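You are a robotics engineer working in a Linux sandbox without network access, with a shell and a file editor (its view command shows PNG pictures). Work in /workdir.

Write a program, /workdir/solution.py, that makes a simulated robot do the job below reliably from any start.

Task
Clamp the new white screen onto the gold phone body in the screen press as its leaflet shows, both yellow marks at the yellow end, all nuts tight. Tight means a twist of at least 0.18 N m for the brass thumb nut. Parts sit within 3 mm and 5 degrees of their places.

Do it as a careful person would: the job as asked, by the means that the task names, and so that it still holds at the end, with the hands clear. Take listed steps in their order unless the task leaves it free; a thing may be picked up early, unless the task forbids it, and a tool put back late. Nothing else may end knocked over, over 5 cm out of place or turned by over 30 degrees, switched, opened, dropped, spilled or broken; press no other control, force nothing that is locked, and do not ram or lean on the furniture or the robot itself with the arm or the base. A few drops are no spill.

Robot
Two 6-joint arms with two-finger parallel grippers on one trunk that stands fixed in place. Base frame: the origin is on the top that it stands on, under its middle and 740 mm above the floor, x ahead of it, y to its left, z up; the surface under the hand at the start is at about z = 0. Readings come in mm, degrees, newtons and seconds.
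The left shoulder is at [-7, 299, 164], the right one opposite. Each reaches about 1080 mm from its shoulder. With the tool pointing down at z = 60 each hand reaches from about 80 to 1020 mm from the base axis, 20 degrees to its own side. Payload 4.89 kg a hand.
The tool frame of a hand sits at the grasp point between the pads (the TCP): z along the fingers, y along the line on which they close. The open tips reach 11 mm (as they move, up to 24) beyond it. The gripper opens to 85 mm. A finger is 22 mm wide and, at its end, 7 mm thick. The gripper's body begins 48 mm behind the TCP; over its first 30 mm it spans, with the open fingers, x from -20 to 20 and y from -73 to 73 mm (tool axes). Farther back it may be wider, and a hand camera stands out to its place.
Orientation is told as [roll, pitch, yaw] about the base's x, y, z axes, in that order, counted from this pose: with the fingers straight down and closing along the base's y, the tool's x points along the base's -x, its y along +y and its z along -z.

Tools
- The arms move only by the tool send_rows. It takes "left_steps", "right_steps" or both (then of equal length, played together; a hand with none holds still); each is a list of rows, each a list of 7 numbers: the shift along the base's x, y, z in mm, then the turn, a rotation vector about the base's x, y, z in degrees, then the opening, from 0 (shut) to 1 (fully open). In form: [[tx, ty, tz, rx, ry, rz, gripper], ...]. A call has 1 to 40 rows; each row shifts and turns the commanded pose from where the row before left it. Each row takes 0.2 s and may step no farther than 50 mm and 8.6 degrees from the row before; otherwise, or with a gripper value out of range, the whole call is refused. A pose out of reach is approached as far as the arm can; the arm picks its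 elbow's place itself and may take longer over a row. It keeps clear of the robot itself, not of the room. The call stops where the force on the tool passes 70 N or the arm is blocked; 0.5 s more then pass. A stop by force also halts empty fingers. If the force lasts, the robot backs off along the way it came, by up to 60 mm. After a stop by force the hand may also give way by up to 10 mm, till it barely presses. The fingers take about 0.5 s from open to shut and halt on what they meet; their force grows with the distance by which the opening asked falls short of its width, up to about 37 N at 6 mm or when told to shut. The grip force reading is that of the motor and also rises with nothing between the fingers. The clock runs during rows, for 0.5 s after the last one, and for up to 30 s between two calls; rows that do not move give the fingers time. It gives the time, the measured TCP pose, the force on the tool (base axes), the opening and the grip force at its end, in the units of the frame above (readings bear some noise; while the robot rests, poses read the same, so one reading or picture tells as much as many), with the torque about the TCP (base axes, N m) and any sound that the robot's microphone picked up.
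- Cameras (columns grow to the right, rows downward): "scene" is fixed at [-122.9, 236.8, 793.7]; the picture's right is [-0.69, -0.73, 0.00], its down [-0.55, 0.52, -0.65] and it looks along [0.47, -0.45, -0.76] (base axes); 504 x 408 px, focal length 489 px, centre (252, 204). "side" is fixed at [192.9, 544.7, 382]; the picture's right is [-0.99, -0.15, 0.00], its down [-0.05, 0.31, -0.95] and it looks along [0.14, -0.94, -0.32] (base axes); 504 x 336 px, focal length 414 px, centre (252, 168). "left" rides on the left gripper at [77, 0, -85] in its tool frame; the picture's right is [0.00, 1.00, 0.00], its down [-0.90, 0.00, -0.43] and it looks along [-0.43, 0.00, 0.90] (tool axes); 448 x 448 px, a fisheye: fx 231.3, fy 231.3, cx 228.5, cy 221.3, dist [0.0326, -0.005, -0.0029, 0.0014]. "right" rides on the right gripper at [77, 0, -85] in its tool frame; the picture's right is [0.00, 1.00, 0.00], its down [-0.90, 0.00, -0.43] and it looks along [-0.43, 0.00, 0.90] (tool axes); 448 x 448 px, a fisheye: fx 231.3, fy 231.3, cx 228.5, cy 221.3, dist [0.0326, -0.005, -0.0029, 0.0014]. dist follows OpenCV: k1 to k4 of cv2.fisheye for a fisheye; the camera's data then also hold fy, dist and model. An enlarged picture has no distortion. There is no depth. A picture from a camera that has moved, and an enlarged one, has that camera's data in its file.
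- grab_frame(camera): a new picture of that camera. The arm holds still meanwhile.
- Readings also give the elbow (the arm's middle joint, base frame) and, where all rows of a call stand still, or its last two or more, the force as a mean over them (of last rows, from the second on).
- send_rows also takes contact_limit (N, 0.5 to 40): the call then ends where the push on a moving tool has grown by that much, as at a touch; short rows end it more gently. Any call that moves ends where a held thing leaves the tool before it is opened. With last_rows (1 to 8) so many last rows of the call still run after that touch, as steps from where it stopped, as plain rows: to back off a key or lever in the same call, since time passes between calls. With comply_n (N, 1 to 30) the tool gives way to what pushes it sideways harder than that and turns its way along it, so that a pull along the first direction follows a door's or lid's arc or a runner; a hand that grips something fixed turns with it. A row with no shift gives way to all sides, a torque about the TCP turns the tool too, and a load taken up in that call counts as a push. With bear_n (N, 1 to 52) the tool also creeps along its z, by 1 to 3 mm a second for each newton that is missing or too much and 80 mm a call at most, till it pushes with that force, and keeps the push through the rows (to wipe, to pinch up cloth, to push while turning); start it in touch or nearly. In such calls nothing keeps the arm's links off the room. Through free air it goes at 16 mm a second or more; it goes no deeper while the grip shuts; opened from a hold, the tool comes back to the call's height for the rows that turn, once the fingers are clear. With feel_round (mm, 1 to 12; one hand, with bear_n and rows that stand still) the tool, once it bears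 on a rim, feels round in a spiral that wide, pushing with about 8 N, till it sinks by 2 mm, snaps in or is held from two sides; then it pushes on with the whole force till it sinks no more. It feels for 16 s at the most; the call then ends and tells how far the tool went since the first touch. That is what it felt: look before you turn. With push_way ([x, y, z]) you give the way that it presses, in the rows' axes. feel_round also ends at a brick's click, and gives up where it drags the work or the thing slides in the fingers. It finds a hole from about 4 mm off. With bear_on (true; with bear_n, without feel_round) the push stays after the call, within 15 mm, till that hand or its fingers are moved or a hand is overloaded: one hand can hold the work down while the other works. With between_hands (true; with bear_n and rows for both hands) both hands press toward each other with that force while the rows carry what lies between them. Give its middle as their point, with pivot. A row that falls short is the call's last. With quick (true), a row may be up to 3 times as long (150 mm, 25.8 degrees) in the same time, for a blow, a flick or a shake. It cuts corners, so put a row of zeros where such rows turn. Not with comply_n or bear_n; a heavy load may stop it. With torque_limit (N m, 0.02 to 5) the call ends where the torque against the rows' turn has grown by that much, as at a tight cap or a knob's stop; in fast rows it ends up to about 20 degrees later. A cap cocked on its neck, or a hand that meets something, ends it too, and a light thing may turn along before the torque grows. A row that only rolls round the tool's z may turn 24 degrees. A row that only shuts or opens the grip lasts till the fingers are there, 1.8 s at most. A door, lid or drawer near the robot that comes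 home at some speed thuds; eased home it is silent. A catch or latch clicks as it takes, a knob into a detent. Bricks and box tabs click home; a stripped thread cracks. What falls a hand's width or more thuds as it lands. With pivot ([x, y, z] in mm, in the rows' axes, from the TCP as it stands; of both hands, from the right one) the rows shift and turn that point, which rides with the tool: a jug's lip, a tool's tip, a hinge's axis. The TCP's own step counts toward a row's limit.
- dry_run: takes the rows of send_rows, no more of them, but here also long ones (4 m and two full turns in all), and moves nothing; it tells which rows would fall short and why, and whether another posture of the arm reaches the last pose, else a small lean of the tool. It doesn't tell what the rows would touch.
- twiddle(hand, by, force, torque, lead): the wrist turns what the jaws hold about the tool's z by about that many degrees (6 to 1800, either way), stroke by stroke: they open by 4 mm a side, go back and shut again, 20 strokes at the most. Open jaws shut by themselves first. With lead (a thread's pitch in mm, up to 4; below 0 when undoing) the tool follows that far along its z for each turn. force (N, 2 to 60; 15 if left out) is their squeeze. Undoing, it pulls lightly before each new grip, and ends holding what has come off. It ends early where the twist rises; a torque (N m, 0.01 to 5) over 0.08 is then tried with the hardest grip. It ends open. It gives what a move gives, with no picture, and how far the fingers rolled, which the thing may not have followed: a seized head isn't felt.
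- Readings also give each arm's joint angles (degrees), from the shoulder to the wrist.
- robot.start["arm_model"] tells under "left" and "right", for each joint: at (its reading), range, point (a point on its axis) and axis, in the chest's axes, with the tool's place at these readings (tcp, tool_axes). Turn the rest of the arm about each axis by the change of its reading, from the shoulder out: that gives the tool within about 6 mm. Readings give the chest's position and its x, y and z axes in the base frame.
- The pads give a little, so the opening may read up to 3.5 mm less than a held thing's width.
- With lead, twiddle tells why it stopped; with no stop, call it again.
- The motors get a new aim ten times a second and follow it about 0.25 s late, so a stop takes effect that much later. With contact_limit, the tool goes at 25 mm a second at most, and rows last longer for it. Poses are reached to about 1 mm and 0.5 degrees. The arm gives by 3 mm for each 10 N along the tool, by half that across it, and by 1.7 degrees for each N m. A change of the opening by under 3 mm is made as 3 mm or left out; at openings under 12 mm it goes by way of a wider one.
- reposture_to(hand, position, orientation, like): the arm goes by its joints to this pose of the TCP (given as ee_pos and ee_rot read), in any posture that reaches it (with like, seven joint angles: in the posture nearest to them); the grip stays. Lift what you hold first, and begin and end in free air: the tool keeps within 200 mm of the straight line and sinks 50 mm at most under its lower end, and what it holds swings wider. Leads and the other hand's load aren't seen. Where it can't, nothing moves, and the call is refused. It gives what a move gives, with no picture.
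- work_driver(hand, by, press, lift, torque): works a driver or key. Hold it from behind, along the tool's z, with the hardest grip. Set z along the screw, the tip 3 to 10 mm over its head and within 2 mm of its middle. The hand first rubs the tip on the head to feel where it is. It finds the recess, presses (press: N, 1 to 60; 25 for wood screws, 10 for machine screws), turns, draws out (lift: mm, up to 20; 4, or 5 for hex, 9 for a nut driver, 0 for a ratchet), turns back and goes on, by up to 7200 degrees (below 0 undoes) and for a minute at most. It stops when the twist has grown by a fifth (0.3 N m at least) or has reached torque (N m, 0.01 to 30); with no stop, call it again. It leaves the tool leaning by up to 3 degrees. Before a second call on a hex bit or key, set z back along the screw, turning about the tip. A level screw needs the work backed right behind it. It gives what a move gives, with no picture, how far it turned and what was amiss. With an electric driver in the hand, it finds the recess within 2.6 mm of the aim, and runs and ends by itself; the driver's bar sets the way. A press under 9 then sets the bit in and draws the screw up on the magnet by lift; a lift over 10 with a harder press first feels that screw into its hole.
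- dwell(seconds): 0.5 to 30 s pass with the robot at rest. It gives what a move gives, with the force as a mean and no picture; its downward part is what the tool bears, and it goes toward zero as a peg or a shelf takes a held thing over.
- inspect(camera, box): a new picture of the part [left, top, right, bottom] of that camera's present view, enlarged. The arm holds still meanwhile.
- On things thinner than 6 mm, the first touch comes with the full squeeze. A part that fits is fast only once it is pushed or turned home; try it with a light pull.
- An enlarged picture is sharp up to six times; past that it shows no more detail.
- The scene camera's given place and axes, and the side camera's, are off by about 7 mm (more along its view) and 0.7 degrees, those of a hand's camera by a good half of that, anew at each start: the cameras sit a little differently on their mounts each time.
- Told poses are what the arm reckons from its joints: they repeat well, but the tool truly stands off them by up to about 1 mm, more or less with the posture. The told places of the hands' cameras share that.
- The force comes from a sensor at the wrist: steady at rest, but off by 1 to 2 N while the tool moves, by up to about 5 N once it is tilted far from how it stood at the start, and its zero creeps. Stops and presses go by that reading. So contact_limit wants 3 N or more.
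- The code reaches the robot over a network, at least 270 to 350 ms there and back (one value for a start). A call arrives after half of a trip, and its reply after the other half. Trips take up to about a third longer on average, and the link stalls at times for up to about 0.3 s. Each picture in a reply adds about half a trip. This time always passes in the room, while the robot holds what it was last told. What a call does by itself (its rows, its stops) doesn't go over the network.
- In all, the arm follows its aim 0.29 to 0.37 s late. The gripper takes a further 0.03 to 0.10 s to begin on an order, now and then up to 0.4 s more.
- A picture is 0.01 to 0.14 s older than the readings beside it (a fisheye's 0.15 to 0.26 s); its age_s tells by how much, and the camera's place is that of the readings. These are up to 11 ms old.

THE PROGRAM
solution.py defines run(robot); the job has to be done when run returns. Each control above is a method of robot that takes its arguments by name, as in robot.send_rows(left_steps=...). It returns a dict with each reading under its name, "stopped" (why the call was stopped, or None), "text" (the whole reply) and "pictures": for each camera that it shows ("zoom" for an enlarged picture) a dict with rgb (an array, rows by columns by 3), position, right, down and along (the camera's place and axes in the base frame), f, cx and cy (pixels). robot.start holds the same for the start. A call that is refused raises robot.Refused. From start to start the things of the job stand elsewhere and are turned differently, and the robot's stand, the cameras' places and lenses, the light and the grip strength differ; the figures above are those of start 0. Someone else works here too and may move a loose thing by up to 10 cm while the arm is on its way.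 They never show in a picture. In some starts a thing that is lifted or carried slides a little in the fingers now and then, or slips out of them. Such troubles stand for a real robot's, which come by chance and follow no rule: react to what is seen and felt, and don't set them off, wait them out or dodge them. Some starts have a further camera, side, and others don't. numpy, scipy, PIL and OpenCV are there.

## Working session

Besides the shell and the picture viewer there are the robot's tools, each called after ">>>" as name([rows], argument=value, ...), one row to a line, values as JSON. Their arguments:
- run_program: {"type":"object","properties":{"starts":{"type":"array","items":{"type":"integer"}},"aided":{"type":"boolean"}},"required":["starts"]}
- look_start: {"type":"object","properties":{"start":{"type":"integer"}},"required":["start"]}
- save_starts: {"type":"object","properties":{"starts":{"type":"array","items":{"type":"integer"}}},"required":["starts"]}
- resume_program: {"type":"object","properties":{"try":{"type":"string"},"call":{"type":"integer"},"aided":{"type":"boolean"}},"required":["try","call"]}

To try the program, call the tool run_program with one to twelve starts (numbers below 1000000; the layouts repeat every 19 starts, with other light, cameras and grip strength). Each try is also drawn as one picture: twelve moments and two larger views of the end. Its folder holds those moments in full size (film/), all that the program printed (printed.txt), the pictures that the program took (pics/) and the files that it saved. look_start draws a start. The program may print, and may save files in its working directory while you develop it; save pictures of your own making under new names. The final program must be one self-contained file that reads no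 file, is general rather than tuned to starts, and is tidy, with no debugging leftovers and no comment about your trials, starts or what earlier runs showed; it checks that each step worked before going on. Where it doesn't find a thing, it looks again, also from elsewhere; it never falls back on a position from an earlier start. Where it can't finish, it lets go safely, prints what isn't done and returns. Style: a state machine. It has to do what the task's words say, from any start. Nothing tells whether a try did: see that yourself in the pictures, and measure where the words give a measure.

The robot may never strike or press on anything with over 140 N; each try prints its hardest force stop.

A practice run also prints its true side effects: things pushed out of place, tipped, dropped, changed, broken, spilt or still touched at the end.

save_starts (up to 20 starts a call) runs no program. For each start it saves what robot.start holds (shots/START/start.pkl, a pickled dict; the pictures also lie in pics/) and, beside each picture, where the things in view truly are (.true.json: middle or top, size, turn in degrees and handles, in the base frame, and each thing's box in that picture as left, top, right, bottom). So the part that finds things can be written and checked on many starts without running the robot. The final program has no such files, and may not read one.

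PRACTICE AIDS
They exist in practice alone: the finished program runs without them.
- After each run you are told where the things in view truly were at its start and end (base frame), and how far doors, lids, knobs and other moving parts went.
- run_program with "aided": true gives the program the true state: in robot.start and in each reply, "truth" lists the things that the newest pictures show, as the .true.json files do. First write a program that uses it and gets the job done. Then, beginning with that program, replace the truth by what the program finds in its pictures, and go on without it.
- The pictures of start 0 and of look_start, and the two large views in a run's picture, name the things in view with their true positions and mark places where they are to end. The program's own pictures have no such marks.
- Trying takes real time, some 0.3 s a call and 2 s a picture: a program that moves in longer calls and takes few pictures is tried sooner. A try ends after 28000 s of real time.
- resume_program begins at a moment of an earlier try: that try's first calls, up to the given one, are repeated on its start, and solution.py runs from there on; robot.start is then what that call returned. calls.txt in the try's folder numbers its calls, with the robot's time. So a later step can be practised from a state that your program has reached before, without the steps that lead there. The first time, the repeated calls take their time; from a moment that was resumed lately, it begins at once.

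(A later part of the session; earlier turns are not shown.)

```bash
cd /workdir; sed -n 1,520p solution.py
```

```text
"""Clamps the screen onto the phone body in the screen press.

The leaflet's order is: body, screen, pressure plate, four buffers, four thumb nuts.
Lengths are in mm, angles in degrees, forces in N. A pose is the vector
[x, y, z, roll, pitch, yaw]; a frame is a 4 x 4 matrix.
"""
import itertools
from dataclasses import dataclass, replace

import cv2
import numpy as np
from scipy.optimize import least_squares
from scipy.spatial.transform import Rotation


# ---------------------------------------------------------------- geometry

UP = np.array([0.0, 0.0, 1.0, 0.0, 0.0, 0.0])


class Trouble(Exception):
    """A step did not work out."""


def wrap(angle):
    return (angle + 180.0) % 360.0 - 180.0


def heading(vector):
    return float(np.degrees(np.arctan2(vector[1], vector[0])))


def direction(angle):
    return np.array([np.cos(np.radians(angle)), np.sin(np.radians(angle))])


def frame(pose):
    matrix = np.eye(4)
    matrix[:3, :3] = Rotation.from_euler("xyz", pose[3:], degrees=True).as_matrix()
    matrix[:3, 3] = pose[:3]
    return matrix


def pose_of(matrix):
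    angles = Rotation.from_matrix(matrix[:3, :3]).as_euler("xyz", degrees=True)
    return np.r_[matrix[:3, 3], angles]


def flat(x, y, z=0.0, yaw=0.0):
    return frame([x, y, z, 0.0, 0.0, yaw])


def yaw_of(matrix):
    return heading(matrix[:2, 0])


def tilt_of(matrix):
    return float(np.degrees(np.arccos(np.clip(matrix[2, 2], -1.0, 1.0))))


def apart(place, other):
    return float(np.linalg.norm(place[:2, 3] - other[:2, 3]))


def moved(matrix, points):
    return np.asarray(points, float) @ matrix[:3, :3].T + matrix[:3, 3]


def inverse(matrix):
    return np.linalg.inv(matrix)


# ---------------------------------------------------------------- the things of the job

class Shape:
    """A level rectangle with rounded corners; a disc if the rounding is as large as it can be."""

    def __init__(self, half_x, half_y, rounding=0.0, x=0.0, y=0.0):
        self.half = np.array([half_x, half_y])
        self.rounding = rounding
        self.middle = np.array([x, y])

    def distance(self, points):
        """Distance from the outline, below 0 inside."""
        over = np.abs(points[..., :2] - self.middle) - self.half + self.rounding
        return np.linalg.norm(np.maximum(over, 0.0), axis=-1) + np.minimum(over.max(-1), 0.0) - self.rounding

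    def outline(self):
        """Points on the straight sides (of a disc: all round) and the outward normals there."""
        if self.rounding >= self.half.max():
            normals = direction(np.linspace(0.0, 360.0, 24 if self.rounding < 6.0 else 60, endpoint=False)).T
            return self.middle + self.rounding * normals, normals
        points, normals = [], []
        for axis, sign in itertools.product((0, 1), (-1.0, 1.0)):
            normal, along = sign * np.eye(2)[axis], np.eye(2)[1 - axis]
            span = self.half[1 - axis] - self.rounding - 1.2
            for offset in np.linspace(-span, span, int(0.8 * span) + 2):
                points.append(self.middle + self.half[axis] * normal + offset * along)
                normals.append(normal)
        return np.array(points), np.array(normals)


def disc(radius, x=0.0, y=0.0):
    return Shape(radius, radius, radius, x, y)


class Edge:
    """An outline at height z, inside which the picture has more of the tone than outside (None: another colour).

    With a foot, the outline is that of a block of one colour: where the camera
    sees the block's wall, the edge in the picture lies at the height of the foot.
    """

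    def __init__(self, shape, z, tone, foot=None):
        points, normals = shape.outline()
        self.points = np.c_[points, np.full(len(points), z)]
        self.normals = np.c_[normals, np.zeros(len(points))]
        self.tone = tone
        self.foot = z if foot is None else foot


@dataclass(eq=False)
class Kind:
    """What a thing looks like and how it is held. Its frame lies in its underside, x toward the yellow end."""

    name: str
    shape: Shape
    face: float                 # height of what the camera sees
    paint: tuple = ()           # outlines and their colours
    edges: tuple = ()
    glossy: Shape = None        # where the colour depends on the light
    symmetry: float = 360.0     # the least turn after which it looks the same; 0 if it is round
    rests_at: float = 0.0       # height at which it is laid out
    blocks: tuple = ()          # outlines and heights of what stands in a hand's way
    width: float = 0.0          # what the fingers hold
    waist: float = 0.0          # height of the middle of that
    tips: float = 2.5           # how high the fingertips stay
    holds: tuple = (0.0,)       # how far off its middle it may be held
    grip_turn: float = 15.0     # the turn from one way of holding it to the next
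    upright: "Kind" = None      # the part that this is another stance of
    tipped: "Kind" = None       # what tipping makes of a thing that has fallen over

    def __post_init__(self):
        self.blocks = self.blocks or [(self.shape, self.face + 1.0)]
        self.width = self.width or 2.0 * self.shape.half[1]
        self.radius = float(np.linalg.norm(self.shape.half - self.shape.rounding) + self.shape.rounding)
        self.small = self.radius < 20.0
        self.upright = self.upright or self

    def corners(self, margin=0.0):
        x, y = self.shape.half + margin
        return np.array([[sx * x, sy * y, self.face] for sx in (-1, 1) for sy in (-1, 1)])


LIGHT, DARK = (0.33, 0.33, 0.33), (-0.33, -0.33, -0.33)
YELLOW, RED, GREEN = (0.3, 0.7, -1.0), (1.0, -0.5, -0.5), (-1.0, 1.0, 0.0)
NOT_WARM, NOT_RED = (-1.0, 0.0, 1.0), (-1.0, 0.5, 0.5)
MAT_RGB, PLATE_RGB, MARK_RGB, HOLE_RGB = (105, 120, 135), (165, 65, 62), (220, 182, 60), (35, 35, 38)
ORANGE_RGB, BRASS_RGB = (205, 105, 58), (180, 140, 62)

BED_TOP = 14.0
RIB_TOP = 17.0
PLATE_TOP = 32.4
STUD_TOP = 57.0
THREAD_PITCH = 1.0
STUDS = np.array([[50.0, 46.0], [-50.0, -46.0], [50.0, -46.0], [-50.0, 46.0]])

BED, LABEL = Shape(85.0, 64.5, 5.0), Shape(7.0, 30.0, 0.3, x=76.55)
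RIBS = [Shape(2.45, 14.9, 0.8, x=x) for x in (-64.1, 64.1)] + [Shape(14.9, 2.45, 0.8, y=y) for y in (-32.1, 32.1)]
PRESS = Kind(
    "screen press", BED, BED_TOP,
    paint=[(BED, (135, 135, 142)), (LABEL, (200, 168, 58)), *((rib, (60, 58, 58)) for rib in RIBS)],
    edges=[Edge(LABEL, BED_TOP + 0.2, YELLOW), *(Edge(rib, RIB_TOP - 0.7, DARK, BED_TOP + 0.7) for rib in RIBS)],
    blocks=[(BED, BED_TOP), (Shape(12.0, 87.0), 6.0), *((rib, RIB_TOP) for rib in RIBS),
            *((disc(6.0, *stud), STUD_TOP) for stud in STUDS)])

MARK = Shape(4.7, 13.8, 0.5, x=52.55)
CASE, INSIDE = Shape(61.0, 29.0, 8.0), Shape(58.3, 26.25, 4.0)
BATTERY, STRIP = Shape(31.7, 22.2, 0.5, x=-11.35), Shape(3.6, 16.75, 0.3, x=-51.45)
BODY = Kind(
    "gold phone body", CASE, 6.8,
    paint=[(CASE, (225, 200, 160)), (INSIDE, (90, 88, 92)), (Shape(14.0, 25.0, x=38.0), (120, 118, 115)),
           (BATTERY, (64, 62, 60)), (STRIP, (75, 120, 85)), (MARK, MARK_RGB)],
    edges=[Edge(INSIDE, 6.8, DARK), Edge(BATTERY, 6.8, DARK), Edge(STRIP, 6.8, GREEN), Edge(MARK, 6.8, YELLOW)],
    blocks=[(CASE, 7.1)], tips=1.8, holds=(-28.5, 28.5), grip_turn=180.0)

GLASS, DISPLAY = Shape(59.4, 27.35, 7.0), Shape(44.25, 24.35)
SCREEN = Kind(
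    "new white screen", GLASS, 3.0,
    paint=[(GLASS, (235, 232, 225)), (DISPLAY, (70, 70, 72)), (MARK, MARK_RGB)],
    edges=[Edge(GLASS, 3.0, LIGHT), Edge(DISPLAY, 3.0, DARK), Edge(MARK, 3.0, YELLOW)],
    glossy=DISPLAY, rests_at=13.0, tips=-1.3, holds=(0.0, -27.0, 27.0), grip_turn=180.0)

FOOT = Shape(55.0, 20.0)
REST = Kind("screen rest", FOOT, 13.0, blocks=[(FOOT, 3.0), *((Shape(5.0, 17.0, x=x), 13.0) for x in (-40.0, 40.0))])

SHEET, KNOB, HOLES = Shape(63.9, 57.9), disc(14.0), [disc(3.88, *stud) for stud in STUDS]
PLATE = Kind(
    "red pressure plate", SHEET, 9.0,
    paint=[(SHEET, PLATE_RGB), (KNOB, (85, 62, 60)), *((hole, HOLE_RGB) for hole in HOLES)],
    edges=[Edge(SHEET, 9.0, RED), *(Edge(hole, 9.0, NOT_RED) for hole in HOLES)],
    symmetry=180.0, blocks=[(SHEET, 9.0), (KNOB, 33.0)], width=28.0, tips=12.0)

BUFFER = Kind(
    "orange buffer", disc(8.0), 16.0,
    paint=[(disc(8.0), ORANGE_RGB), (disc(3.5), (70, 42, 35))],
    edges=[Edge(disc(8.0), 16.0, None), Edge(disc(3.5), 16.0, NOT_WARM)],
    symmetry=0.0, waist=8.0, holds=(0.0, -4.5, 4.5))

LYING_BUFFER = Kind(
    "orange buffer", Shape(8.0, 8.0), 9.0,
    paint=[(Shape(8.0, 8.0), (140, 70, 42)), (Shape(8.0, 5.5), ORANGE_RGB)],
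    symmetry=180.0, blocks=[(Shape(8.0, 8.0), 16.0)], waist=8.0, tips=1.0, holds=BUFFER.holds, grip_turn=90.0,
    upright=BUFFER, tipped=BUFFER)

WHEEL, BORE = disc(12.75), disc(3.27)
NUT = Kind(
    "brass thumb nut", disc(12.5), 14.0,
    paint=[(WHEEL, BRASS_RGB), (BORE, HOLE_RGB)],
    edges=[Edge(WHEEL, 13.8, None), Edge(BORE, 13.8, NOT_WARM)],
    symmetry=0.0, waist=9.0)

LYING_NUT = Kind(
    "brass thumb nut", Shape(7.0, 12.5, x=-2.0), 14.0,
    paint=[(Shape(5.0, 12.5), (110, 85, 42)), (Shape(5.0, 8.0), BRASS_RGB), (Shape(2.0, 7.0, x=-7.0), (140, 108, 50))],
    blocks=[(Shape(7.0, 12.5, x=-2.0), 25.0)], waist=12.5, grip_turn=180.0, upright=NUT, tipped=NUT)

FLIPPED_NUT = Kind(
    "brass thumb nut", disc(12.5), 10.0, paint=NUT.paint,
    edges=[Edge(WHEEL, 9.8, None), Edge(BORE, 13.8, NOT_WARM)],
    symmetry=0.0, blocks=NUT.blocks, waist=5.0, tips=1.0, upright=NUT, tipped=LYING_NUT)

FLIPPED_BODY = replace(
    BODY, paint=[(CASE, (255, 225, 165))], edges=[Edge(Shape(60.25, 28.25, 8.0), 6.9, LIGHT)], symmetry=180.0,
    tipped=BODY)

BACK = Shape(59.85, 27.8, 7.0)
FLIPPED_SCREEN = replace(
    SCREEN, paint=[(BACK, (68, 63, 61))], edges=[Edge(BACK, 3.0, DARK, 0.0)], glossy=None, symmetry=180.0,
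    rests_at=0.0, tipped=SCREEN)

PARTS = (BODY, SCREEN, PLATE, BUFFER, NUT)
FALLEN = {BODY: [FLIPPED_BODY], SCREEN: [FLIPPED_SCREEN], BUFFER: [LYING_BUFFER], NUT: [LYING_NUT]}
LEANING = {part: [replace(part, edges=(), tips=1.5)] for part in (BUFFER, NUT)}


# ---------------------------------------------------------------- arms

FULL_OPENING = 85.0
WRIST_LENGTH = 242.0
WRIST_OFFSET = 134.0
WRIST_LINK = 100.0
SHOULDER_HEIGHT = 164.0
ARM_REACH = 805.0
NEAREST_WRIST = 252.0
NEAREST_HAND = (26.0, 46.0), (113.0, 137.0)     # heights, and how near to its own column the hand may be there
ROOM_AHEAD = (100.0, 260.0), (430.0, 575.0)     # heights, and how far ahead the wrist may be there
COLUMN_ROOM = 160.0
ROLL_LIMIT = 168.0
RING = 350.0
CARRY_HEIGHT = 115.0
ABOVE_ALL = 310.0


class Arm:
    """One arm with its gripper and hand camera. Poses are those of the TCP."""

    def __init__(self, robot, name):
        self.robot = robot
        self.name = name
        self.side = 1.0 if name == "right" else -1.0
        self.base = np.array(robot.start["arm_model"][name]["point"][0][:2], float)
        self.read(robot.start)
        self.lens = robot.start["pictures"][name]
        told = np.array([self.lens[key] for key in ("right", "down", "along", "position")], float).T
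        self.told_mount = inverse(frame(self.pose)) @ np.r_[told, [[0.0, 0.0, 0.0, 1.0]]]
        self.mount_error = np.zeros(6)
        self.aim = self.pose.copy()
        self.opening = FULL_OPENING
        self.failed_grips = []

    def read(self, reply):
        self.stopped = reply["stopped"]
        self.pose = self.unwound(np.r_[reply[self.name + "_ee_pos"], reply[self.name + "_ee_rot"]])
        self.width = float(reply[self.name + "_width"])

    def wrist(self, pose):
        return moved(frame(pose), [0.0, 0.0, WRIST_LENGTH])

    def posture(self, pose):
        """Heading of the arm, the wrist's radius, the arm's stretch and the last joint's angle."""
        wrist = self.wrist(pose)
        radius = np.linalg.norm(wrist[:2] - self.base)
        swing = heading(wrist[:2] - self.base)
        swing -= self.side * np.degrees(np.arcsin(min(1.0, WRIST_OFFSET / max(radius, 1.0))))
        axes = frame(pose)[:3, :3]
        across = np.r_[direction(swing + 90.0), 0.0]
        link = np.cross(across, axes[:, 2])
        link /= np.linalg.norm(link)
        inner = wrist - WRIST_LINK * link - np.r_[self.base, SHOULDER_HEIGHT]
        stretch = np.hypot(inner[:2] @ direction(swing), inner[2])
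        roll = np.degrees(np.arctan2(np.cross(link, axes[:, 0]) @ axes[:, 2], link @ axes[:, 0]))
        return swing, radius, stretch, roll

    def unwound(self, pose):
        """The same pose, with the yaw that the last joint can turn to."""
        swing, _, _, roll = self.posture(pose)
        pose = np.array(pose, float)
        pose[5] = swing + roll + wrap(pose[5] - swing - roll)
        return pose

    def may_reach(self, pose):
        swing, radius, stretch, roll = self.posture(pose)
        wrist = self.wrist(pose)
        return (radius > NEAREST_WRIST and stretch < ARM_REACH and abs(roll) < ROLL_LIMIT and abs(swing) < 168.0
                and np.linalg.norm(pose[:2] - self.base) > np.interp(pose[2], *NEAREST_HAND)
                and wrist[0] < np.interp(wrist[2], *ROOM_AHEAD))

    def outward(self, pose):
        """The level way along the pads that leads away from the arm's own column."""
        way = direction(pose[5])
        return np.r_[way * np.sign(way @ (pose[:2] - self.base)), np.zeros(4)]

    def raised(self, pose, height):
        """The pose so much higher; close to the arm's own column, also farther from that."""
        lack = COLUMN_ROOM - np.linalg.norm(pose[:2] - self.base)
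        return pose + height * UP + np.clip(lack, 0.0, 1.3 * height) * self.outward(pose)

    def route(self, start, goal, height):
        """Waypoints up to the height, over to the goal and down; long ways lead round a ring near the column."""
        start, goal = self.unwound(start), self.unwound(goal)
        first, last = (self.raised(pose, max(0.0, height - pose[2])) for pose in (start, goal))
        ends = [self.wrist(pose)[:2] - self.base for pose in (first, last)]
        angles = [heading(end) for end in ends]
        radii = [np.linalg.norm(end) for end in ends]
        if height < ABOVE_ALL:
            radii = np.minimum(radii, RING)
        count = int(abs(angles[1] - angles[0]) // 15.0) + 1
        points = [first]
        for share in np.arange(count + 1) / count if count > 1 else []:
            pose = first + share * (last - first)
            radius = radii[0] + share * (radii[1] - radii[0])
            wrist = self.base + radius * direction(angles[0] + share * (angles[1] - angles[0]))
            pose[:2] += wrist - self.wrist(pose)[:2]
            points.append(pose)
        return points + [last, goal]

    def rows(self, points, step, turn):
        rows, before = [], self.aim
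        for point in points:
            point = self.unwound(point)
            span = point - before
            count = int(np.ceil(max(np.linalg.norm(span[:3]) / step, np.linalg.norm(span[3:]) / turn) - 1e-6))
            poses = [before + span * k / count for k in range(count + 1)] if count else []
            for a, b in zip(poses, poses[1:]):
                spin = Rotation.from_matrix(frame(b)[:3, :3] @ frame(a)[:3, :3].T).as_rotvec(degrees=True)
                rows.append([*map(float, b[:3] - a[:3]), *map(float, spin), self.opening / FULL_OPENING])
            before = point
        return rows

    def still(self, count):
        return [[0.0] * 6 + [self.opening / FULL_OPENING]] * count

    def can_follow(self, points):
        rows = self.rows(points, 2000.0, 60.0)
        try:
            return not rows or "fall short" not in self.robot.dry_run(**{self.name + "_steps": rows})["text"]
        except self.robot.Refused:
            return False

    def send(self, rows, **options):
        self.read(self.robot.send_rows(**{self.name + "_steps": rows}, **options))

    def follow(self, points, step=35.0, **options):
        """Moves through the points; tells whether the last one was reached without a stop."""
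        rows = self.rows(points, step, 8.0) + self.still(1)
        for first in range(0, len(rows), 40):
            self.send(rows[first:first + 40], **options)
            if self.stopped:
                break
        goal = self.unwound(points[-1])
        miss = np.inf if self.stopped else np.abs(self.pose - goal).max()
        self.aim = goal if miss < 2.0 else self.pose.copy()
        return miss < 6.0

    def go(self, points, step=35.0):
        if not self.follow(points, step):
            raise Trouble(f"the {self.name} arm did not arrive ({self.stopped})")

    def travel(self, goal, height=CARRY_HEIGHT):
        self.go(self.route(self.aim, goal, height))

    def approach(self, goal):
        """Travels to a pose, ready to stop at a touch on the way down to it."""
        self.go(self.route(self.aim, goal, CARRY_HEIGHT)[:-1])
        if not self.follow([goal], 5.0, contact_limit=7.0):
            raise Trouble("the hand met something on its way down")

    def settle(self, goal, lever=0.0):
        """Goes to a pose more closely than one move does. `lever` is the size of what the hand holds."""
        goal = self.unwound(goal)
        self.go([goal], step=10.0)
        bias = np.zeros(6)
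        for attempt in range(10):
            miss = goal - self.pose
            off = np.linalg.norm(np.r_[miss[:2], 0.7 * miss[2], lever * np.radians(miss[5])])
            if off < 0.3 + 0.03 * attempt:
                break
            bias += 0.6 * miss * [1.0, 1.0, 1.0, 0.0, 0.0, 1.0]
            self.go([goal + bias + np.r_[0.0, 0.0, 0.0, 0.15 * direction(137.0 * attempt), 0.0]])
        self.aim -= bias

    def lower(self, depth, limit=5.0, step=1.0):
        """Goes straight down until it touches something; tells whether it did."""
        self.follow([self.aim - depth * UP], step, contact_limit=limit)
        return bool(self.stopped)

    def work(self, tool, **options):
        """Calls a control that moves the arm in its own way."""
        self.read(tool(**options))
        self.aim = self.pose.copy()

    def lift(self, height):
        self.go([self.raised(self.aim, height)], step=12.0)

    def move_fingers(self, *openings):
        rows = []
        for opening in openings:
            self.opening = min(opening, FULL_OPENING)
            rows += self.still(1)
        self.send(rows + self.still(2))

    def shut_on(self, width):
        self.move_fingers(width + 5.5, width + 1.5, max(width - 9.0, 11.0))

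    def release(self):
        self.move_fingers(self.width + 3.3, self.width + 6.7, self.width + 10.0)

    def grips(self):
        """Tells whether something keeps the fingers from closing as far as they were told to."""
        return self.width > self.opening + 1.5

    def mount(self):
        return self.told_mount @ frame(self.mount_error)

    def view(self):
        return View(self.robot.grab_frame(camera=self.name)["pictures"][self.name], self)

    def zoom(self, points):
        """An enlarged picture that holds these points."""
        pixels = project(self.lens, moved(inverse(frame(self.pose) @ self.mount()), points))
        size = self.lens["rgb"].shape[0]
        low, high = np.clip(pixels.min(0), 0, size), np.clip(pixels.max(0), 0, size)
        side = int(np.clip((high - low).max(), size / 6.0, 0.75 * size))
        left, top = (int(v) for v in np.clip((low + high - side) / 2.0, 0, size - side))
        reply = self.robot.inspect(camera=self.name, box=[left, top, left + side, top + side])
        return View(reply["pictures"]["zoom"], self)


def tip_depth(opening):
    """How far the fingertips reach beyond the TCP."""
    return float(np.interp(opening, [0.0, 16.0, 25.0, 40.0, 55.0, 70.0, 85.0],
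                           [23.9, 24.2, 23.9, 22.7, 19.9, 16.2, 11.3]))


# ---------------------------------------------------------------- pictures

def project(lens, points):
    """Pixels of points that are given in the camera's frame."""
    if lens.get("model") != "fisheye":
        plane = points[..., :2] / np.maximum(points[..., 2:], 1e-3)
    else:
        radius = np.maximum(np.hypot(points[..., 0], points[..., 1]), 1e-9)
        angle = np.minimum(np.arctan2(radius, points[..., 2]), 1.5)
        bent = angle * np.polyval([*lens["dist"][::-1], 1.0], angle ** 2)
        plane = points[..., :2] * (bent / radius)[..., None]
    return plane * [lens["f"], lens.get("fy", lens["f"])] + [lens["cx"] - 0.5, lens["cy"] - 0.5]


def tones(rgb):
    """Brightness, warmth (red over blue) and redness (red over green), all logarithmic."""
    logs = np.log(np.asarray(rgb, np.float32) + 14.0)
    return np.stack([logs.mean(-1), logs[..., 0] - logs[..., 2], logs[..., 0] - logs[..., 1]], -1)


class View:
    """A picture of a hand camera, with the pose of the hand that took it."""

    def __init__(self, picture, arm):
        self.lens = picture
        self.arm = arm
        self.rgb = np.asarray(picture["rgb"], np.float32)
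        self.hand = frame(arm.pose)
        self.opening = arm.width

    def camera(self):
        return self.hand @ self.arm.mount()

    def pixels(self, points):
        return project(self.lens, moved(inverse(self.camera()), points))

    def holds(self, pixels, margin=1.0):
        size = np.array(self.rgb.shape[1::-1])
        inside = np.all((pixels >= margin) & (pixels <= size - 1 - margin), -1)
        if self.lens.get("model") == "fisheye":
            inside &= np.linalg.norm(pixels - [self.lens["cx"], self.lens["cy"]], axis=-1) < 1.08 * self.lens["f"]
        return inside

    def sample(self, pixels, image=None):
        pixels = pixels.astype(np.float32)
        image = self.rgb if image is None else image
        return cv2.remap(image, pixels[..., 0], pixels[..., 1], cv2.INTER_LINEAR, borderMode=cv2.BORDER_REPLICATE)

    def from_above(self, place, half, grain):
        """The picture as it falls on the xy plane of a frame: colours, where they are valid, and the points."""
        xs, ys = (np.arange(-int(h / grain), int(h / grain) + 1) * grain for h in half)
        points = moved(place, np.stack([*np.meshgrid(xs, ys), np.zeros((len(ys), len(xs)))], -1))
        pixels = self.pixels(points)
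        spread = 0.4 * grain * self.lens["f"] / np.linalg.norm(place[:3, 3] - self.camera()[:3, 3])
        return self.sample(pixels, cv2.GaussianBlur(self.rgb, (0, 0), max(spread, 0.3))), self.holds(pixels), points
```

```bash
cd /workdir; sed -n 520,1010p solution.py
```

```text
        return self.sample(pixels, cv2.GaussianBlur(self.rgb, (0, 0), max(spread, 0.3))), self.holds(pixels), points


# ---------------------------------------------------------------- finding and measuring

GLOSS_WEIGHT = 0.1
LIKELY, CERTAIN, EXPECTED, MEASURED, FIXED = 0.7, 0.8, 1.0, 2.0, 3.0
GOOD_FIT = 0.6
PROP = 22.0
YELLOWNESS = np.float32([[0.15, 0.0, 0.0], [0.0, 1.0, 0.0], [0.0, -1.0, 0.0]])


def template(kind, yaw, grain, ground):
    """The tones of a thing seen from above on a ground of that colour, and the weight of each pixel."""
    border = 5.0
    count = int((kind.radius + border) / grain) + 1
    axis = np.arange(-count, count + 1) * grain
    points = np.stack(np.meshgrid(axis, axis), -1) @ flat(0.0, 0.0, yaw=yaw)[:2, :2]
    rgb = np.full(points.shape[:2] + (3,), ground, np.float32)
    for shape, colour in kind.paint:
        rgb += np.clip(0.5 - shape.distance(points) / grain, 0.0, 1.0)[..., None] * (colour - rgb)
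    outside = kind.shape.distance(points)
    weight = np.where(outside < 0.0, 1.0, 1.0 if kind.small else 0.4) * (outside < border)
    if kind.glossy:
        weight[kind.glossy.distance(points) < 0.0] = GLOSS_WEIGHT
    return tones(cv2.GaussianBlur(rgb, (0, 0), 0.7)), (weight / weight.sum()).astype(np.float32)


def search(view, kind, around, span, grain, yaws=None, least=0.45):
    """Places within a span round a frame where the picture looks like the thing: (score, frame), best first."""
    if yaws is None:
        yaws = np.arange(0.0, kind.symmetry, 10.0 if kind.small else 6.0) if kind.symmetry else [0.0]
    half = span + kind.radius + 5.0
    rgb, valid, points = view.from_above(around @ flat(0.0, 0.0, kind.face), (half, half), grain)
    if not valid.any():
        return []
    ground, emphasis = MAT_RGB, np.diag(np.float32([0.6 if kind.small else 1.0, 1.0, 1.4]))
    if kind.small and around[2, 3] > PLATE_TOP - 8.0:
        ground, emphasis = PLATE_RGB, YELLOWNESS
    image, valid = tones(rgb) @ emphasis, valid.astype(np.float32)
    layers = np.dstack([image, (image ** 2).sum(-1)])
    best, best_yaw = np.full(valid.shape, -1.0), np.zeros(valid.shape)
    for yaw in yaws:
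        pattern, weight = template(kind, yaw, grain, ground)
        pattern = pattern @ emphasis
        pattern -= (pattern * weight[..., None]).sum((0, 1))
        shared = sum(cv2.filter2D(image[..., c], -1, pattern[..., c] * weight) for c in range(3))
        means = cv2.filter2D(layers, -1, weight)
        spread = means[..., 3] - (means[..., :3] ** 2).sum(-1) + ((pattern ** 2).sum(-1) * weight).sum()
        score = 2.0 * shared / spread * (cv2.filter2D(valid, -1, weight) > 0.85)
        best_yaw[score > best] = yaw
        best = np.maximum(best, score)
    best[np.abs(moved(inverse(around), points)[..., :2]).max(-1) > span] = -1.0
    found = []
    while best.max() > least and len(found) < 30:
        at = np.unravel_index(best.argmax(), best.shape)
        place = around @ flat(*moved(inverse(around), points[at])[:2], yaw=best_yaw[at])
        found.append((float(best[at]), place))
        best[np.linalg.norm(points - points[at], axis=-1) < 1.6 * kind.shape.half.min()] = -1.0
    return found


def hidden_by_fingers(view, points):
    """Tells for each point whether a finger stands between it and the camera."""
    to_hand = inverse(view.hand)
    eye = moved(to_hand, view.camera()[:3, 3])
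    rays = moved(to_hand, points) - eye
    rays[np.abs(rays) < 1e-9] = 1e-9
    inner, hidden = view.opening / 2.0, np.zeros(len(points), bool)
    low, high = np.array([-12.5, inner - 1.5, -tip_depth(view.opening) - 1.0]), np.array([12.5, inner + 16.0, 60.0])
    for mirror in ([1.0, 1.0, 1.0], [1.0, -1.0, 1.0]):
        shares = np.sort([(low * mirror - eye) / rays, (high * mirror - eye) / rays], axis=0)
        hidden |= shares[0].max(-1) < np.minimum(shares[1].min(-1), 1.0)
    return hidden


def trace(view, kind, place, reach):
    """Looks up to `reach` mm across each edge of the thing for that edge in the picture.

    Gives the model's points, the pixels found for them, the edges' normals in
    the picture scaled to mm, and how many points should have been in sight.
    """
    eye = moved(inverse(place), view.camera()[:3, 3])
    parts, expected = [], 0
    for edge in kind.edges:
        points = edge.points.copy()
        points[((eye - points) * edge.normals).sum(1) > 0.0, 2] = edge.foot
        world = moved(place, points)
        pixels = view.pixels(world)
        along = view.pixels(moved(place, points + 0.1 * np.cross(edge.normals, [0.0, 0.0, 1.0]))) - pixels
        along /= np.linalg.norm(along, axis=1, keepdims=True)
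        outward = view.pixels(moved(place, points + 0.1 * edge.normals)) - pixels
        across = along[:, ::-1] * [1.0, -1.0]
        scale = (outward * across).sum(1) / 0.1
        across, scale = across * np.sign(scale)[:, None], np.abs(scale)
        seen = view.holds(pixels, 4.0) & ~hidden_by_fingers(view, world)
        if not seen.any():
            continue
        expected += seen.sum()
        width = max(2.0, reach * np.median(scale[seen]))
        steps = np.arange(-int(2.0 * width) - 6, int(2.0 * width) + 7) * 0.5
        lines = pixels[:, None] + steps[None, :, None] * across[:, None]
        profile = sum(view.sample(lines + k * along[:, None]) for k in (-2, -1, 0, 1, 2)) / 5.0
        fall = -2.0 * np.gradient(cv2.GaussianBlur(profile, (7, 1), 1.2), axis=1)
        fall = fall @ edge.tone if edge.tone else 0.7 * np.linalg.norm(fall, axis=-1)
        peak = 6 + (fall * np.exp(-0.5 * (steps / width) ** 2))[:, 6:-6].argmax(1)
        each = np.arange(len(points))
        for _ in range(3):
            peak = peak - 1 + np.stack([fall[each, peak + k] for k in (-1, 0, 1)], 1).argmax(1)
        before, top, after = (fall[each, peak + k] for k in (-1, 0, 1))
        shift = steps[peak] + 0.25 * (before - after) / np.minimum(before - 2.0 * top + after, -1e-6)
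        good = seen & (top > max(2.5, 0.25 * np.median(top[seen]))) & (top >= before) & (top >= after)
        parts.append((points[good], (pixels + shift[:, None] * across)[good], (across / scale[:, None])[good]))
    if not parts:
        return np.zeros((0, 3)), np.zeros((0, 2)), np.zeros((0, 2)), 0
    return (*(np.concatenate(column) for column in zip(*parts)), expected)


def measure(views, kind, place, freedom, reaches=(2.5, 1.2, 0.6, 0.4), mount_of=None):
    """Fits the thing's edges to the pictures. Gives its frame and the share of its edges that agree.

    `freedom` tells how far each of the six numbers of its pose may be off. With `mount_of`,
    the way in which that arm's camera sits on its mount is fitted too.
    """
    slack = np.r_[freedom, [8.0] * 3 + [1.0] * 3 if mount_of else []]
    free = slack > 0.0
    values = np.r_[np.zeros(6), mount_of.mount_error if mount_of else []]
    lift = flat(0.0, 0.0, kind.face)

    def apply(guess):
        values[free] = guess
        if mount_of:
            mount_of.mount_error = values[6:].copy()
        return place @ lift @ frame(values[:6]) @ inverse(lift)

    def misses(guess, traces):
        where = apply(guess)
        return np.concatenate([((view.pixels(moved(where, points)) - pixels) * normals).sum(1)
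                               for view, (points, pixels, normals, _) in zip(views, traces)])

    for reach in reaches:
        traces = [trace(view, kind, apply(values[free]), reach) for view in views]
        if sum(len(found[0]) for found in traces) < 16:
            return place, 0.0
        soft = reach / 4.0
        fit = least_squares(lambda guess: np.r_[misses(guess, traces), 0.3 * soft * guess / slack[free]],
                            values[free], loss="cauchy", f_scale=soft, max_nfev=25)
        apply(fit.x)
    agree = (np.abs(misses(fit.x, traces)) < 0.9 * reaches[-1]).sum()
    return apply(fit.x), float(agree / sum(found[3] for found in traces))


def crossing(rays):
    """The point that is nearest to all rays, each given by two of its points."""
    matrix, vector = np.zeros((3, 3)), np.zeros(3)
    for start, through in rays:
        way = (through - start) / np.linalg.norm(through - start)
        across = np.eye(3) - np.outer(way, way)
        matrix, vector = matrix + across, vector + across @ start
    return np.linalg.solve(matrix, vector)


def freedom_of(kind, tilt):
    """How far the pose of a thing that has just been found may be off."""
    return [5.0, 5.0, 5.0, tilt, tilt, 5.0 if kind.symmetry else 0.0]


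def right_way_round(views, kind, place):
    """The frame of the body or the screen, turned end for end if its yellow mark shows at the other end."""
    if kind not in (BODY, SCREEN):
        return place
    patch = np.array([[(MARK.middle[0] + x, y, kind.face) for x in (-2.5, 2.5) for y in range(-10, 11, 4)]])
    turned, lead = place @ flat(0.0, 0.0, yaw=180.0), 0.0
    for view in views:
        ends = [view.pixels(moved(end, patch)) for end in (place, turned)]
        if all(view.holds(end).all() for end in ends):
            here, there = (np.median(view.sample(end) @ YELLOW) for end in ends)
            lead += there - here
    return turned if lead > 20.0 else place


def spot_in(view, kind, guess):
    """The best match for a thing near a guess in a picture from high above, as (likeness, frame), or None."""
    if kind.small:
        found = search(view, kind, guess, 32.0, 0.7)
    else:
        found = search(view, kind, guess, 32.0, 1.5, np.r_[-12.0:13.0:3.0, 168.0:193.0:3.0])
    return max(found, key=lambda match: match[0] - apart(match[1], guess) / 200.0, default=None)


def recognise(views, kind, guess, least):
    """How well two pictures from high above show a thing of this kind near the guess (0: not), and its frame."""
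    rays, scores = [], []
    for view in views:
        match = spot_in(view, kind, guess)
        if match is None:
            return 0.0, None
        scores.append(match[0])
        guess = match[1]
        rays.append((view.camera()[:3, 3], moved(guess, [0.0, 0.0, kind.face])))
    place = flat(*crossing(rays) - rays[-1][1]) @ guess
    if not -20.0 < place[2, 3] < 75.0:
        return 0.0, None
    if not kind.edges:
        return min(scores) * (min(scores) > least), place
    place, _ = measure(views, kind, place, freedom_of(kind, 0.0 if kind.small else 5.0), (4.0, 2.5, 1.2, 0.8))
    place = right_way_round(views, kind, place)
    sideways = np.multiply(freedom_of(kind, 0.0), [1.0, 1.0, 0.0, 0.0, 0.0, 1.0])
    support = max(measure([view], kind, place, sideways, (1.2, 0.8))[1] for view in views)
    return EXPECTED * (support > GOOD_FIT and min(scores) > (0.48 if support > 0.87 else 0.55)), place


def stances(kind, place):
    """The frames in which a thing may lie there: flat and, if it is large, propped up on any side."""
    yield place
    for angle in () if kind.small else range(0, 360, 45):
        roll, pitch = PROP * direction(angle)
        rise = np.abs(np.sin(np.radians([pitch, roll]))) @ kind.shape.half
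        yield flat(*place[:2, 3], rise, yaw_of(place)) @ frame([0.0, 0.0, 0.0, roll, pitch, 0.0])


def fit_near(view, kind, guess, reach):
    """Measures a thing in a picture from close by. Gives its frame and the share of its edges that agree."""
    yaws = np.arange(-2.0, 2.1) * reach / 3.0 if kind.symmetry else None
    found = search(view, kind, guess, reach, 0.5 if kind.small else 1.0, yaws, 0.2)
    fits = [measure([view], kind, start, freedom_of(kind, 5.0)) for start in [guess] + [at for _, at in found[:1]]]
    fits.append(measure([view], kind, guess, freedom_of(kind, 5.0), (1.2, 0.6, 0.4)))
    place, support = max(fits, key=lambda fit: fit[1])
    return right_way_round([view], kind, place), support


# ---------------------------------------------------------------- choosing grips

LEANS = (0.0, 8.0, -8.0, 15.0, -15.0, 22.0, -22.0, 30.0, -30.0, 38.0, 45.0, 51.0, 58.0, 65.0)
TIPPING_LEAN = 55.0
TOPPLING_TURN = 118.0
HOVER = 35.0


@dataclass(eq=False)
class Thing:
    """A thing and its frame. The score is its likeness in a survey, or EXPECTED, MEASURED or FIXED."""

    kind: Kind
    place: np.ndarray
    score: float

    def face(self):
        return moved(self.place, [0.0, 0.0, self.kind.face])

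    def gap(self, points):
        """How far the nearest of these points is from the thing; height above it counts fourfold."""
        local = moved(inverse(self.place), points)
        return min(np.maximum(shape.distance(local), 4.0 * (local[:, 2] - top)).min()
                   for shape, top in self.kind.blocks)

    def top_at(self, point):
        """How high the thing reaches above the table at that point."""
        local = moved(inverse(self.place), point)
        tops = [self.place[2, 3] + top for shape, top in self.kind.blocks if shape.distance(local) < 2.0]
        return max(tops, default=0.0)


@dataclass(eq=False)
class Way:
    """How a thing is moved: its frames before and after, and the hand's frame in its own."""

    start: np.ndarray
    target: np.ndarray
    grip: np.ndarray
    cost: float


def alike(pose, other):
    return np.linalg.norm(pose[:3] - other[:3]) < 15.0 and all(np.abs(wrap(pose - other))[3:] < (20.0, 20.0, 40.0))


def resting(kind, place, floor):
    """The frame of a thing that lies almost level, made level and set on the surface that it is close to."""
    x, y, z = moved(place, [0.0, 0.0, kind.face]) - [0.0, 0.0, kind.face]
    if tilt_of(place) > 3.5 and not kind.small and not -10.0 < z - floor < 3.0:
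        return place
    surface = min((floor, max(floor, kind.rests_at)), key=lambda height: abs(height - z))
    return flat(x, y, surface if abs(surface - z) < (10.0 if kind.small or z < floor else 3.5) else z, yaw_of(place))


def span(kind):
    """The opening with which the fingers come down round a thing."""
    return kind.width + 10.0


def grip_on(kind, yaw, lean, shift=0.0):
    """The hand's frame in that of the thing it holds. It leans about the line on which the fingers close."""
    along = np.clip(0.4 * lean, -9.0, 9.0)
    rise = (11.0 - abs(along)) * np.sin(np.radians(abs(lean)))
    leaning = frame([shift, 0.0, kind.tips + rise, 0.0, lean, 0.0])
    return flat(0.0, 0.0, yaw=yaw) @ leaning @ flat(-along, 0.0, tip_depth(kind.width))


def hand_points(opening):
    """Points on the fingers, and on the gripper's body and the camera."""
    inner, tip = opening / 2.0, -tip_depth(opening)
    fingers = [(x, side * y, tip + rise) for rise in (0.0, 6.0, 12.0, 18.0, 28.0, 38.0, 50.0)
               for y in (inner, inner + np.interp(rise, [0.0, 18.0, 38.0], [7.0, 12.0, 26.0]))
               for x in (-11.0, -4.0, 4.0, 11.0) for side in (-1.0, 1.0)]
    body = [(x, y, z) for x in (-20.0, 20.0) for y in np.linspace(-1.0, 1.0, 11) * max(inner + 31.0, 62.0)
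            for z in (48.0, 65.0)]
    body += [(x, y, 82.0) for x in (-102.0, -82.0, -62.0, 38.0, 55.0) for y in (-15.0, 0.0, 15.0)]
    return fingers, body


def awkwardness(arm, hand, opening, things):
    """How much speaks against working in this pose; infinite where it can't be done."""
    fingers, body = (moved(hand, points) for points in hand_points(opening))
    pose = pose_of(hand)
    if fingers[:, 2].min() < -4.0 or body[:, 2].min() < 12.0:
        return np.inf
    if not (arm.may_reach(pose) and arm.may_reach(arm.raised(pose, HOVER))):
        return np.inf
    near = (thing for thing in things if apart(thing.place, hand) < thing.kind.radius + 150.0)
    gaps = [(thing.gap(np.r_[fingers, body]), thing.score) for thing in near]
    if any(gap < (0.5 if score == FIXED else -1.5) and score > CERTAIN for gap, score in gaps):
        return np.inf
    crowding = sum(np.clip(8.0 - gap, 0.0, 16.0) for gap, _ in gaps)
    failures = sum(alike(pose, failed) for failed in arm.failed_grips)
    return 0.04 * abs(arm.posture(pose)[3]) + 80.0 * abs(hand[2, 1]) + 4.0 * crowding + 25.0 * failures


def turns_of(kind, place):
    """The frames in which a thing stands in its place equally well."""
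    return [place @ flat(0.0, 0.0, yaw=yaw) for yaw in np.arange(0.0, 360.0, kind.symmetry or 15.0)]


def best_ways(arm, kind, takes, targets, things):
    """Finds a target for each of the better takes, given as (frame of the thing, grip, extra cost)."""
    rated = [(extra + awkwardness(arm, start @ grip, span(kind), things), start, grip) for start, grip, extra in takes]
    for cost, start, grip in sorted(rated, key=lambda entry: entry[0])[:8]:
        if cost < np.inf:
            setting = [awkwardness(arm, target @ grip, span(kind), things) for target in targets]
            if min(setting) < np.inf:
                yield Way(start, targets[int(np.argmin(setting))], grip, cost + min(setting))


def grips_on(kind, lean):
    """The grips with that lean, each with what speaks against it."""
    return [(grip_on(kind, yaw, lean, shift), abs(lean) + 20.0 * (abs(shift) > abs(kind.holds[0])))
            for yaw in np.arange(0.0, 360.0, kind.grip_turn) for shift in kind.holds]


def ways_to_move(arm, thing, places, most_lean, things):
    """Ways in which the arm can take the thing and set it down in one of the places, best first."""
    kind, ways = thing.kind, []
    targets = [target for place in places for target in turns_of(kind, place)]
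    for lean in (lean for lean in LEANS if abs(lean) <= most_lean):
        yield from (way for way in ways if way.cost < abs(lean))
        takes = [(thing.place, *grip) for grip in grips_on(kind, lean)]
        ways = [way for way in ways if way.cost >= abs(lean)] + list(best_ways(arm, kind, takes, targets, things))
        ways.sort(key=lambda way: way.cost)
    yield from ways


def tipping(kind):
    """The frame in which a fallen thing is let go, in that of what it then becomes.

    A small thing gets a quarter turn; a flat one is stood on its end and leans over onto its back.
    """
    if kind.small:
        return frame([0.0, 0.0, kind.tipped.waist, 0.0, -90.0, 0.0]) @ flat(0.0, 0.0, -kind.waist)
    end = kind.shape.half[0]
    return frame([end, 0.0, 0.0, 0.0, -TOPPLING_TURN, 0.0]) @ flat(end, 0.0, -kind.face)


def ways_to_tip(arm, thing, places, things):
    """Ways in which the arm can take a fallen thing, tip it and set it down, best first."""
    kind = thing.kind
    grip = grip_on(kind, 0.0, TIPPING_LEAN, max(0.0, kind.shape.half[0] - 20.0))
    takes = [(start, grip, 0.0) for start in turns_of(kind, thing.place)]
    ways = [way for place in places for way in best_ways(arm, kind, takes, [place @ tipping(kind)], things)]
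    return sorted((way for way in ways if way.cost < 35.0), key=lambda way: way.cost)


def way_to_drag(arm, thing, things):
    """Where a thing is best dragged to, so that the fingers have room and nothing is pushed aside, or None."""
    kind, rated = thing.kind, []
    rim = moved(thing.place, [(*point, 0.5) for point in kind.shape.outline()[0]])
    near = [other for other in things if apart(other.place, thing.place) < other.kind.radius + kind.radius + 100.0]
    needed = [min(other.gap(rim) - 0.5, 3.0) for other in near]
    for angle in range(0, 360, 30):
        for length in range(8, 97, 8):
            shift = np.r_[length * direction(angle), 0.0]
            if any(other.gap(rim + shift) < gap for other, gap in zip(near, needed)):
                break
            place = flat(*thing.place[:2, 3] + shift[:2], kind.small * thing.place[2, 3], yaw_of(thing.place))
            cost = min(extra + awkwardness(arm, place @ grip, span(kind), near) for grip, extra in grips_on(kind, 0.0))
            rated.append((cost + 0.5 * length, place))
    cost, place = min(rated, key=lambda entry: entry[0], default=(np.inf, None))
    return place if cost < np.inf else None


# ---------------------------------------------------------------- looking and handling

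SURVEYS = ((430.0, (-65.0, -15.0, 25.0, 58.0)), (330.0, (-85.0, -45.0, -5.0, 35.0, 68.0)),
           (400.0, (-40.0, 5.0, 42.0, 80.0)))
SEAT_HEIGHT = {BODY: BED_TOP, SCREEN: 20.3, PLATE: 23.2, BUFFER: PLATE_TOP, NUT: 48.4}
FALL_HEIGHT = {BODY: BED_TOP, SCREEN: 20.3, PLATE: 45.0, BUFFER: PLATE_TOP, NUT: PLATE_TOP}
GUIDE_DEPTH = {BODY: 3.0, SCREEN: 1.0, PLATE: 31.0, BUFFER: 24.6, NUT: 8.6}
LEAN_AT_SEAT = {BODY: 45.0, SCREEN: 45.0, PLATE: 45.0, BUFFER: 30.0, NUT: 0.0}
SEATED = {BODY: (2.2, 1.3, 1.8), PLATE: (2.2, 1.3, 1.8), BUFFER: (3.0, 5.0, 8.0), NUT: (2.2, 2.2, 5.0)}


def misfit(kind, place, seat):
    """How far a thing is from its seat: sideways, upward, and tilted or turned."""
    off = inverse(seat) @ place
    turn = abs((yaw_of(off) + kind.symmetry / 2.0) % kind.symmetry - kind.symmetry / 2.0) if kind.symmetry else 0.0
    return apart(off, np.eye(4)), off[2, 3], max(tilt_of(off), turn)


def within(kind, place, seat, limits):
    return place is not None and bool(np.all(np.less(misfit(kind, place, seat), limits)))


class Bench:
    """What is known about the table, and the skills of the right arm there."""

    def __init__(self, robot):
        self.robot = robot
        self.arm = Arm(robot, "right")
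        self.press = None
        self.loose = list(PARTS)
        self.things = []
        self.held = None
        self.tours = 0
        self.in_doubt = False

    def seat(self, kind, stud=(0.0, 0.0)):
        return self.press @ flat(*stud, SEAT_HEIGHT[kind])

    def fixed(self, kind):
        return [thing for thing in self.things if thing.kind is kind and thing.score == FIXED]

    def suspects(self, kind):
        return sorted((thing for thing in self.things if thing.kind.upright is kind and thing.score < FIXED),
                      key=lambda thing: -thing.score)

    def obstacles(self, but=None):
        return [thing for thing in self.things if thing.score > LIKELY and thing is not but]

    def floor(self, place):
        """The height of the surface on which a thing lies there."""
        return max(thing.top_at(place[:3, 3]) for thing in self.things if thing.score == FIXED)

    def remember(self, kind, place, score):
        """Notes a thing, in place of all that was only suspected there."""
        thing = Thing(kind, place, score)
        self.things = [other for other in self.things if other.score >= MEASURED
                       or kind.shape.distance(moved(inverse(place), other.place[:3, 3])) > 3.0] + [thing]
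        return thing

    def done_with(self, kind):
        self.loose.remove(kind)
        self.things = [thing for thing in self.things if thing.kind.upright is not kind or thing.score == FIXED]

    def candidates(self, view, kind, around):
        """Where a picture seems to show a loose thing of this kind, on the table round a frame or on the press."""
        areas = [(around @ flat(0.0, 0.0, kind.rests_at), 300.0)]
        if self.press is not None:
            areas.append((self.press @ flat(0.0, 0.0, FALL_HEIGHT[kind.upright]), 65.0))
        mounted = [view.pixels(point) for thing in self.fixed(BUFFER) + self.fixed(NUT)
                   for point in (thing.face(), thing.place[:3, 3])]
        for area, size in areas:
            for score, place in search(view, kind, area, size, 1.5 if kind.small else 3.5):
                thing, offset = Thing(kind, place, score), place[:2, 3] - self.arm.base
                if (np.linalg.norm(offset) < 710.0 and abs(heading(offset)) < 115.0
                        and all(np.linalg.norm(view.pixels(thing.face()) - pixel) > 8.0 for pixel in mounted)):
                    yield thing

    def survey(self, also):
        """Looks over the table from above, each time from other places, and notes where loose things seem to be."""
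        arm, seen = self.arm, []
        radius, headings = SURVEYS[self.tours % len(SURVEYS)]
        self.tours += 1
        arm.opening = FULL_OPENING
        for angle in headings[::-1] if arm.posture(arm.pose)[0] > 0.0 else headings:
            arm.travel(np.r_[arm.base + radius * direction(angle), 330.0, 0.0, 15.0, angle], ABOVE_ALL)
            view, around = arm.view(), flat(*arm.base + (radius - 70.0) * direction(angle), 0.0, angle)
            seen += [thing for kind in self.loose + also for thing in self.candidates(view, kind, around)]
        self.things, self.in_doubt = [thing for thing in self.things if thing.score >= EXPECTED], False
        for thing in sorted(seen, key=lambda thing: -thing.score):
            reach = thing.kind.upright.shape.half.min() + 8.0
            if all(apart(other.place, thing.place) > reach for other in self.suspects(thing.kind.upright)):
                self.things.append(thing)
```

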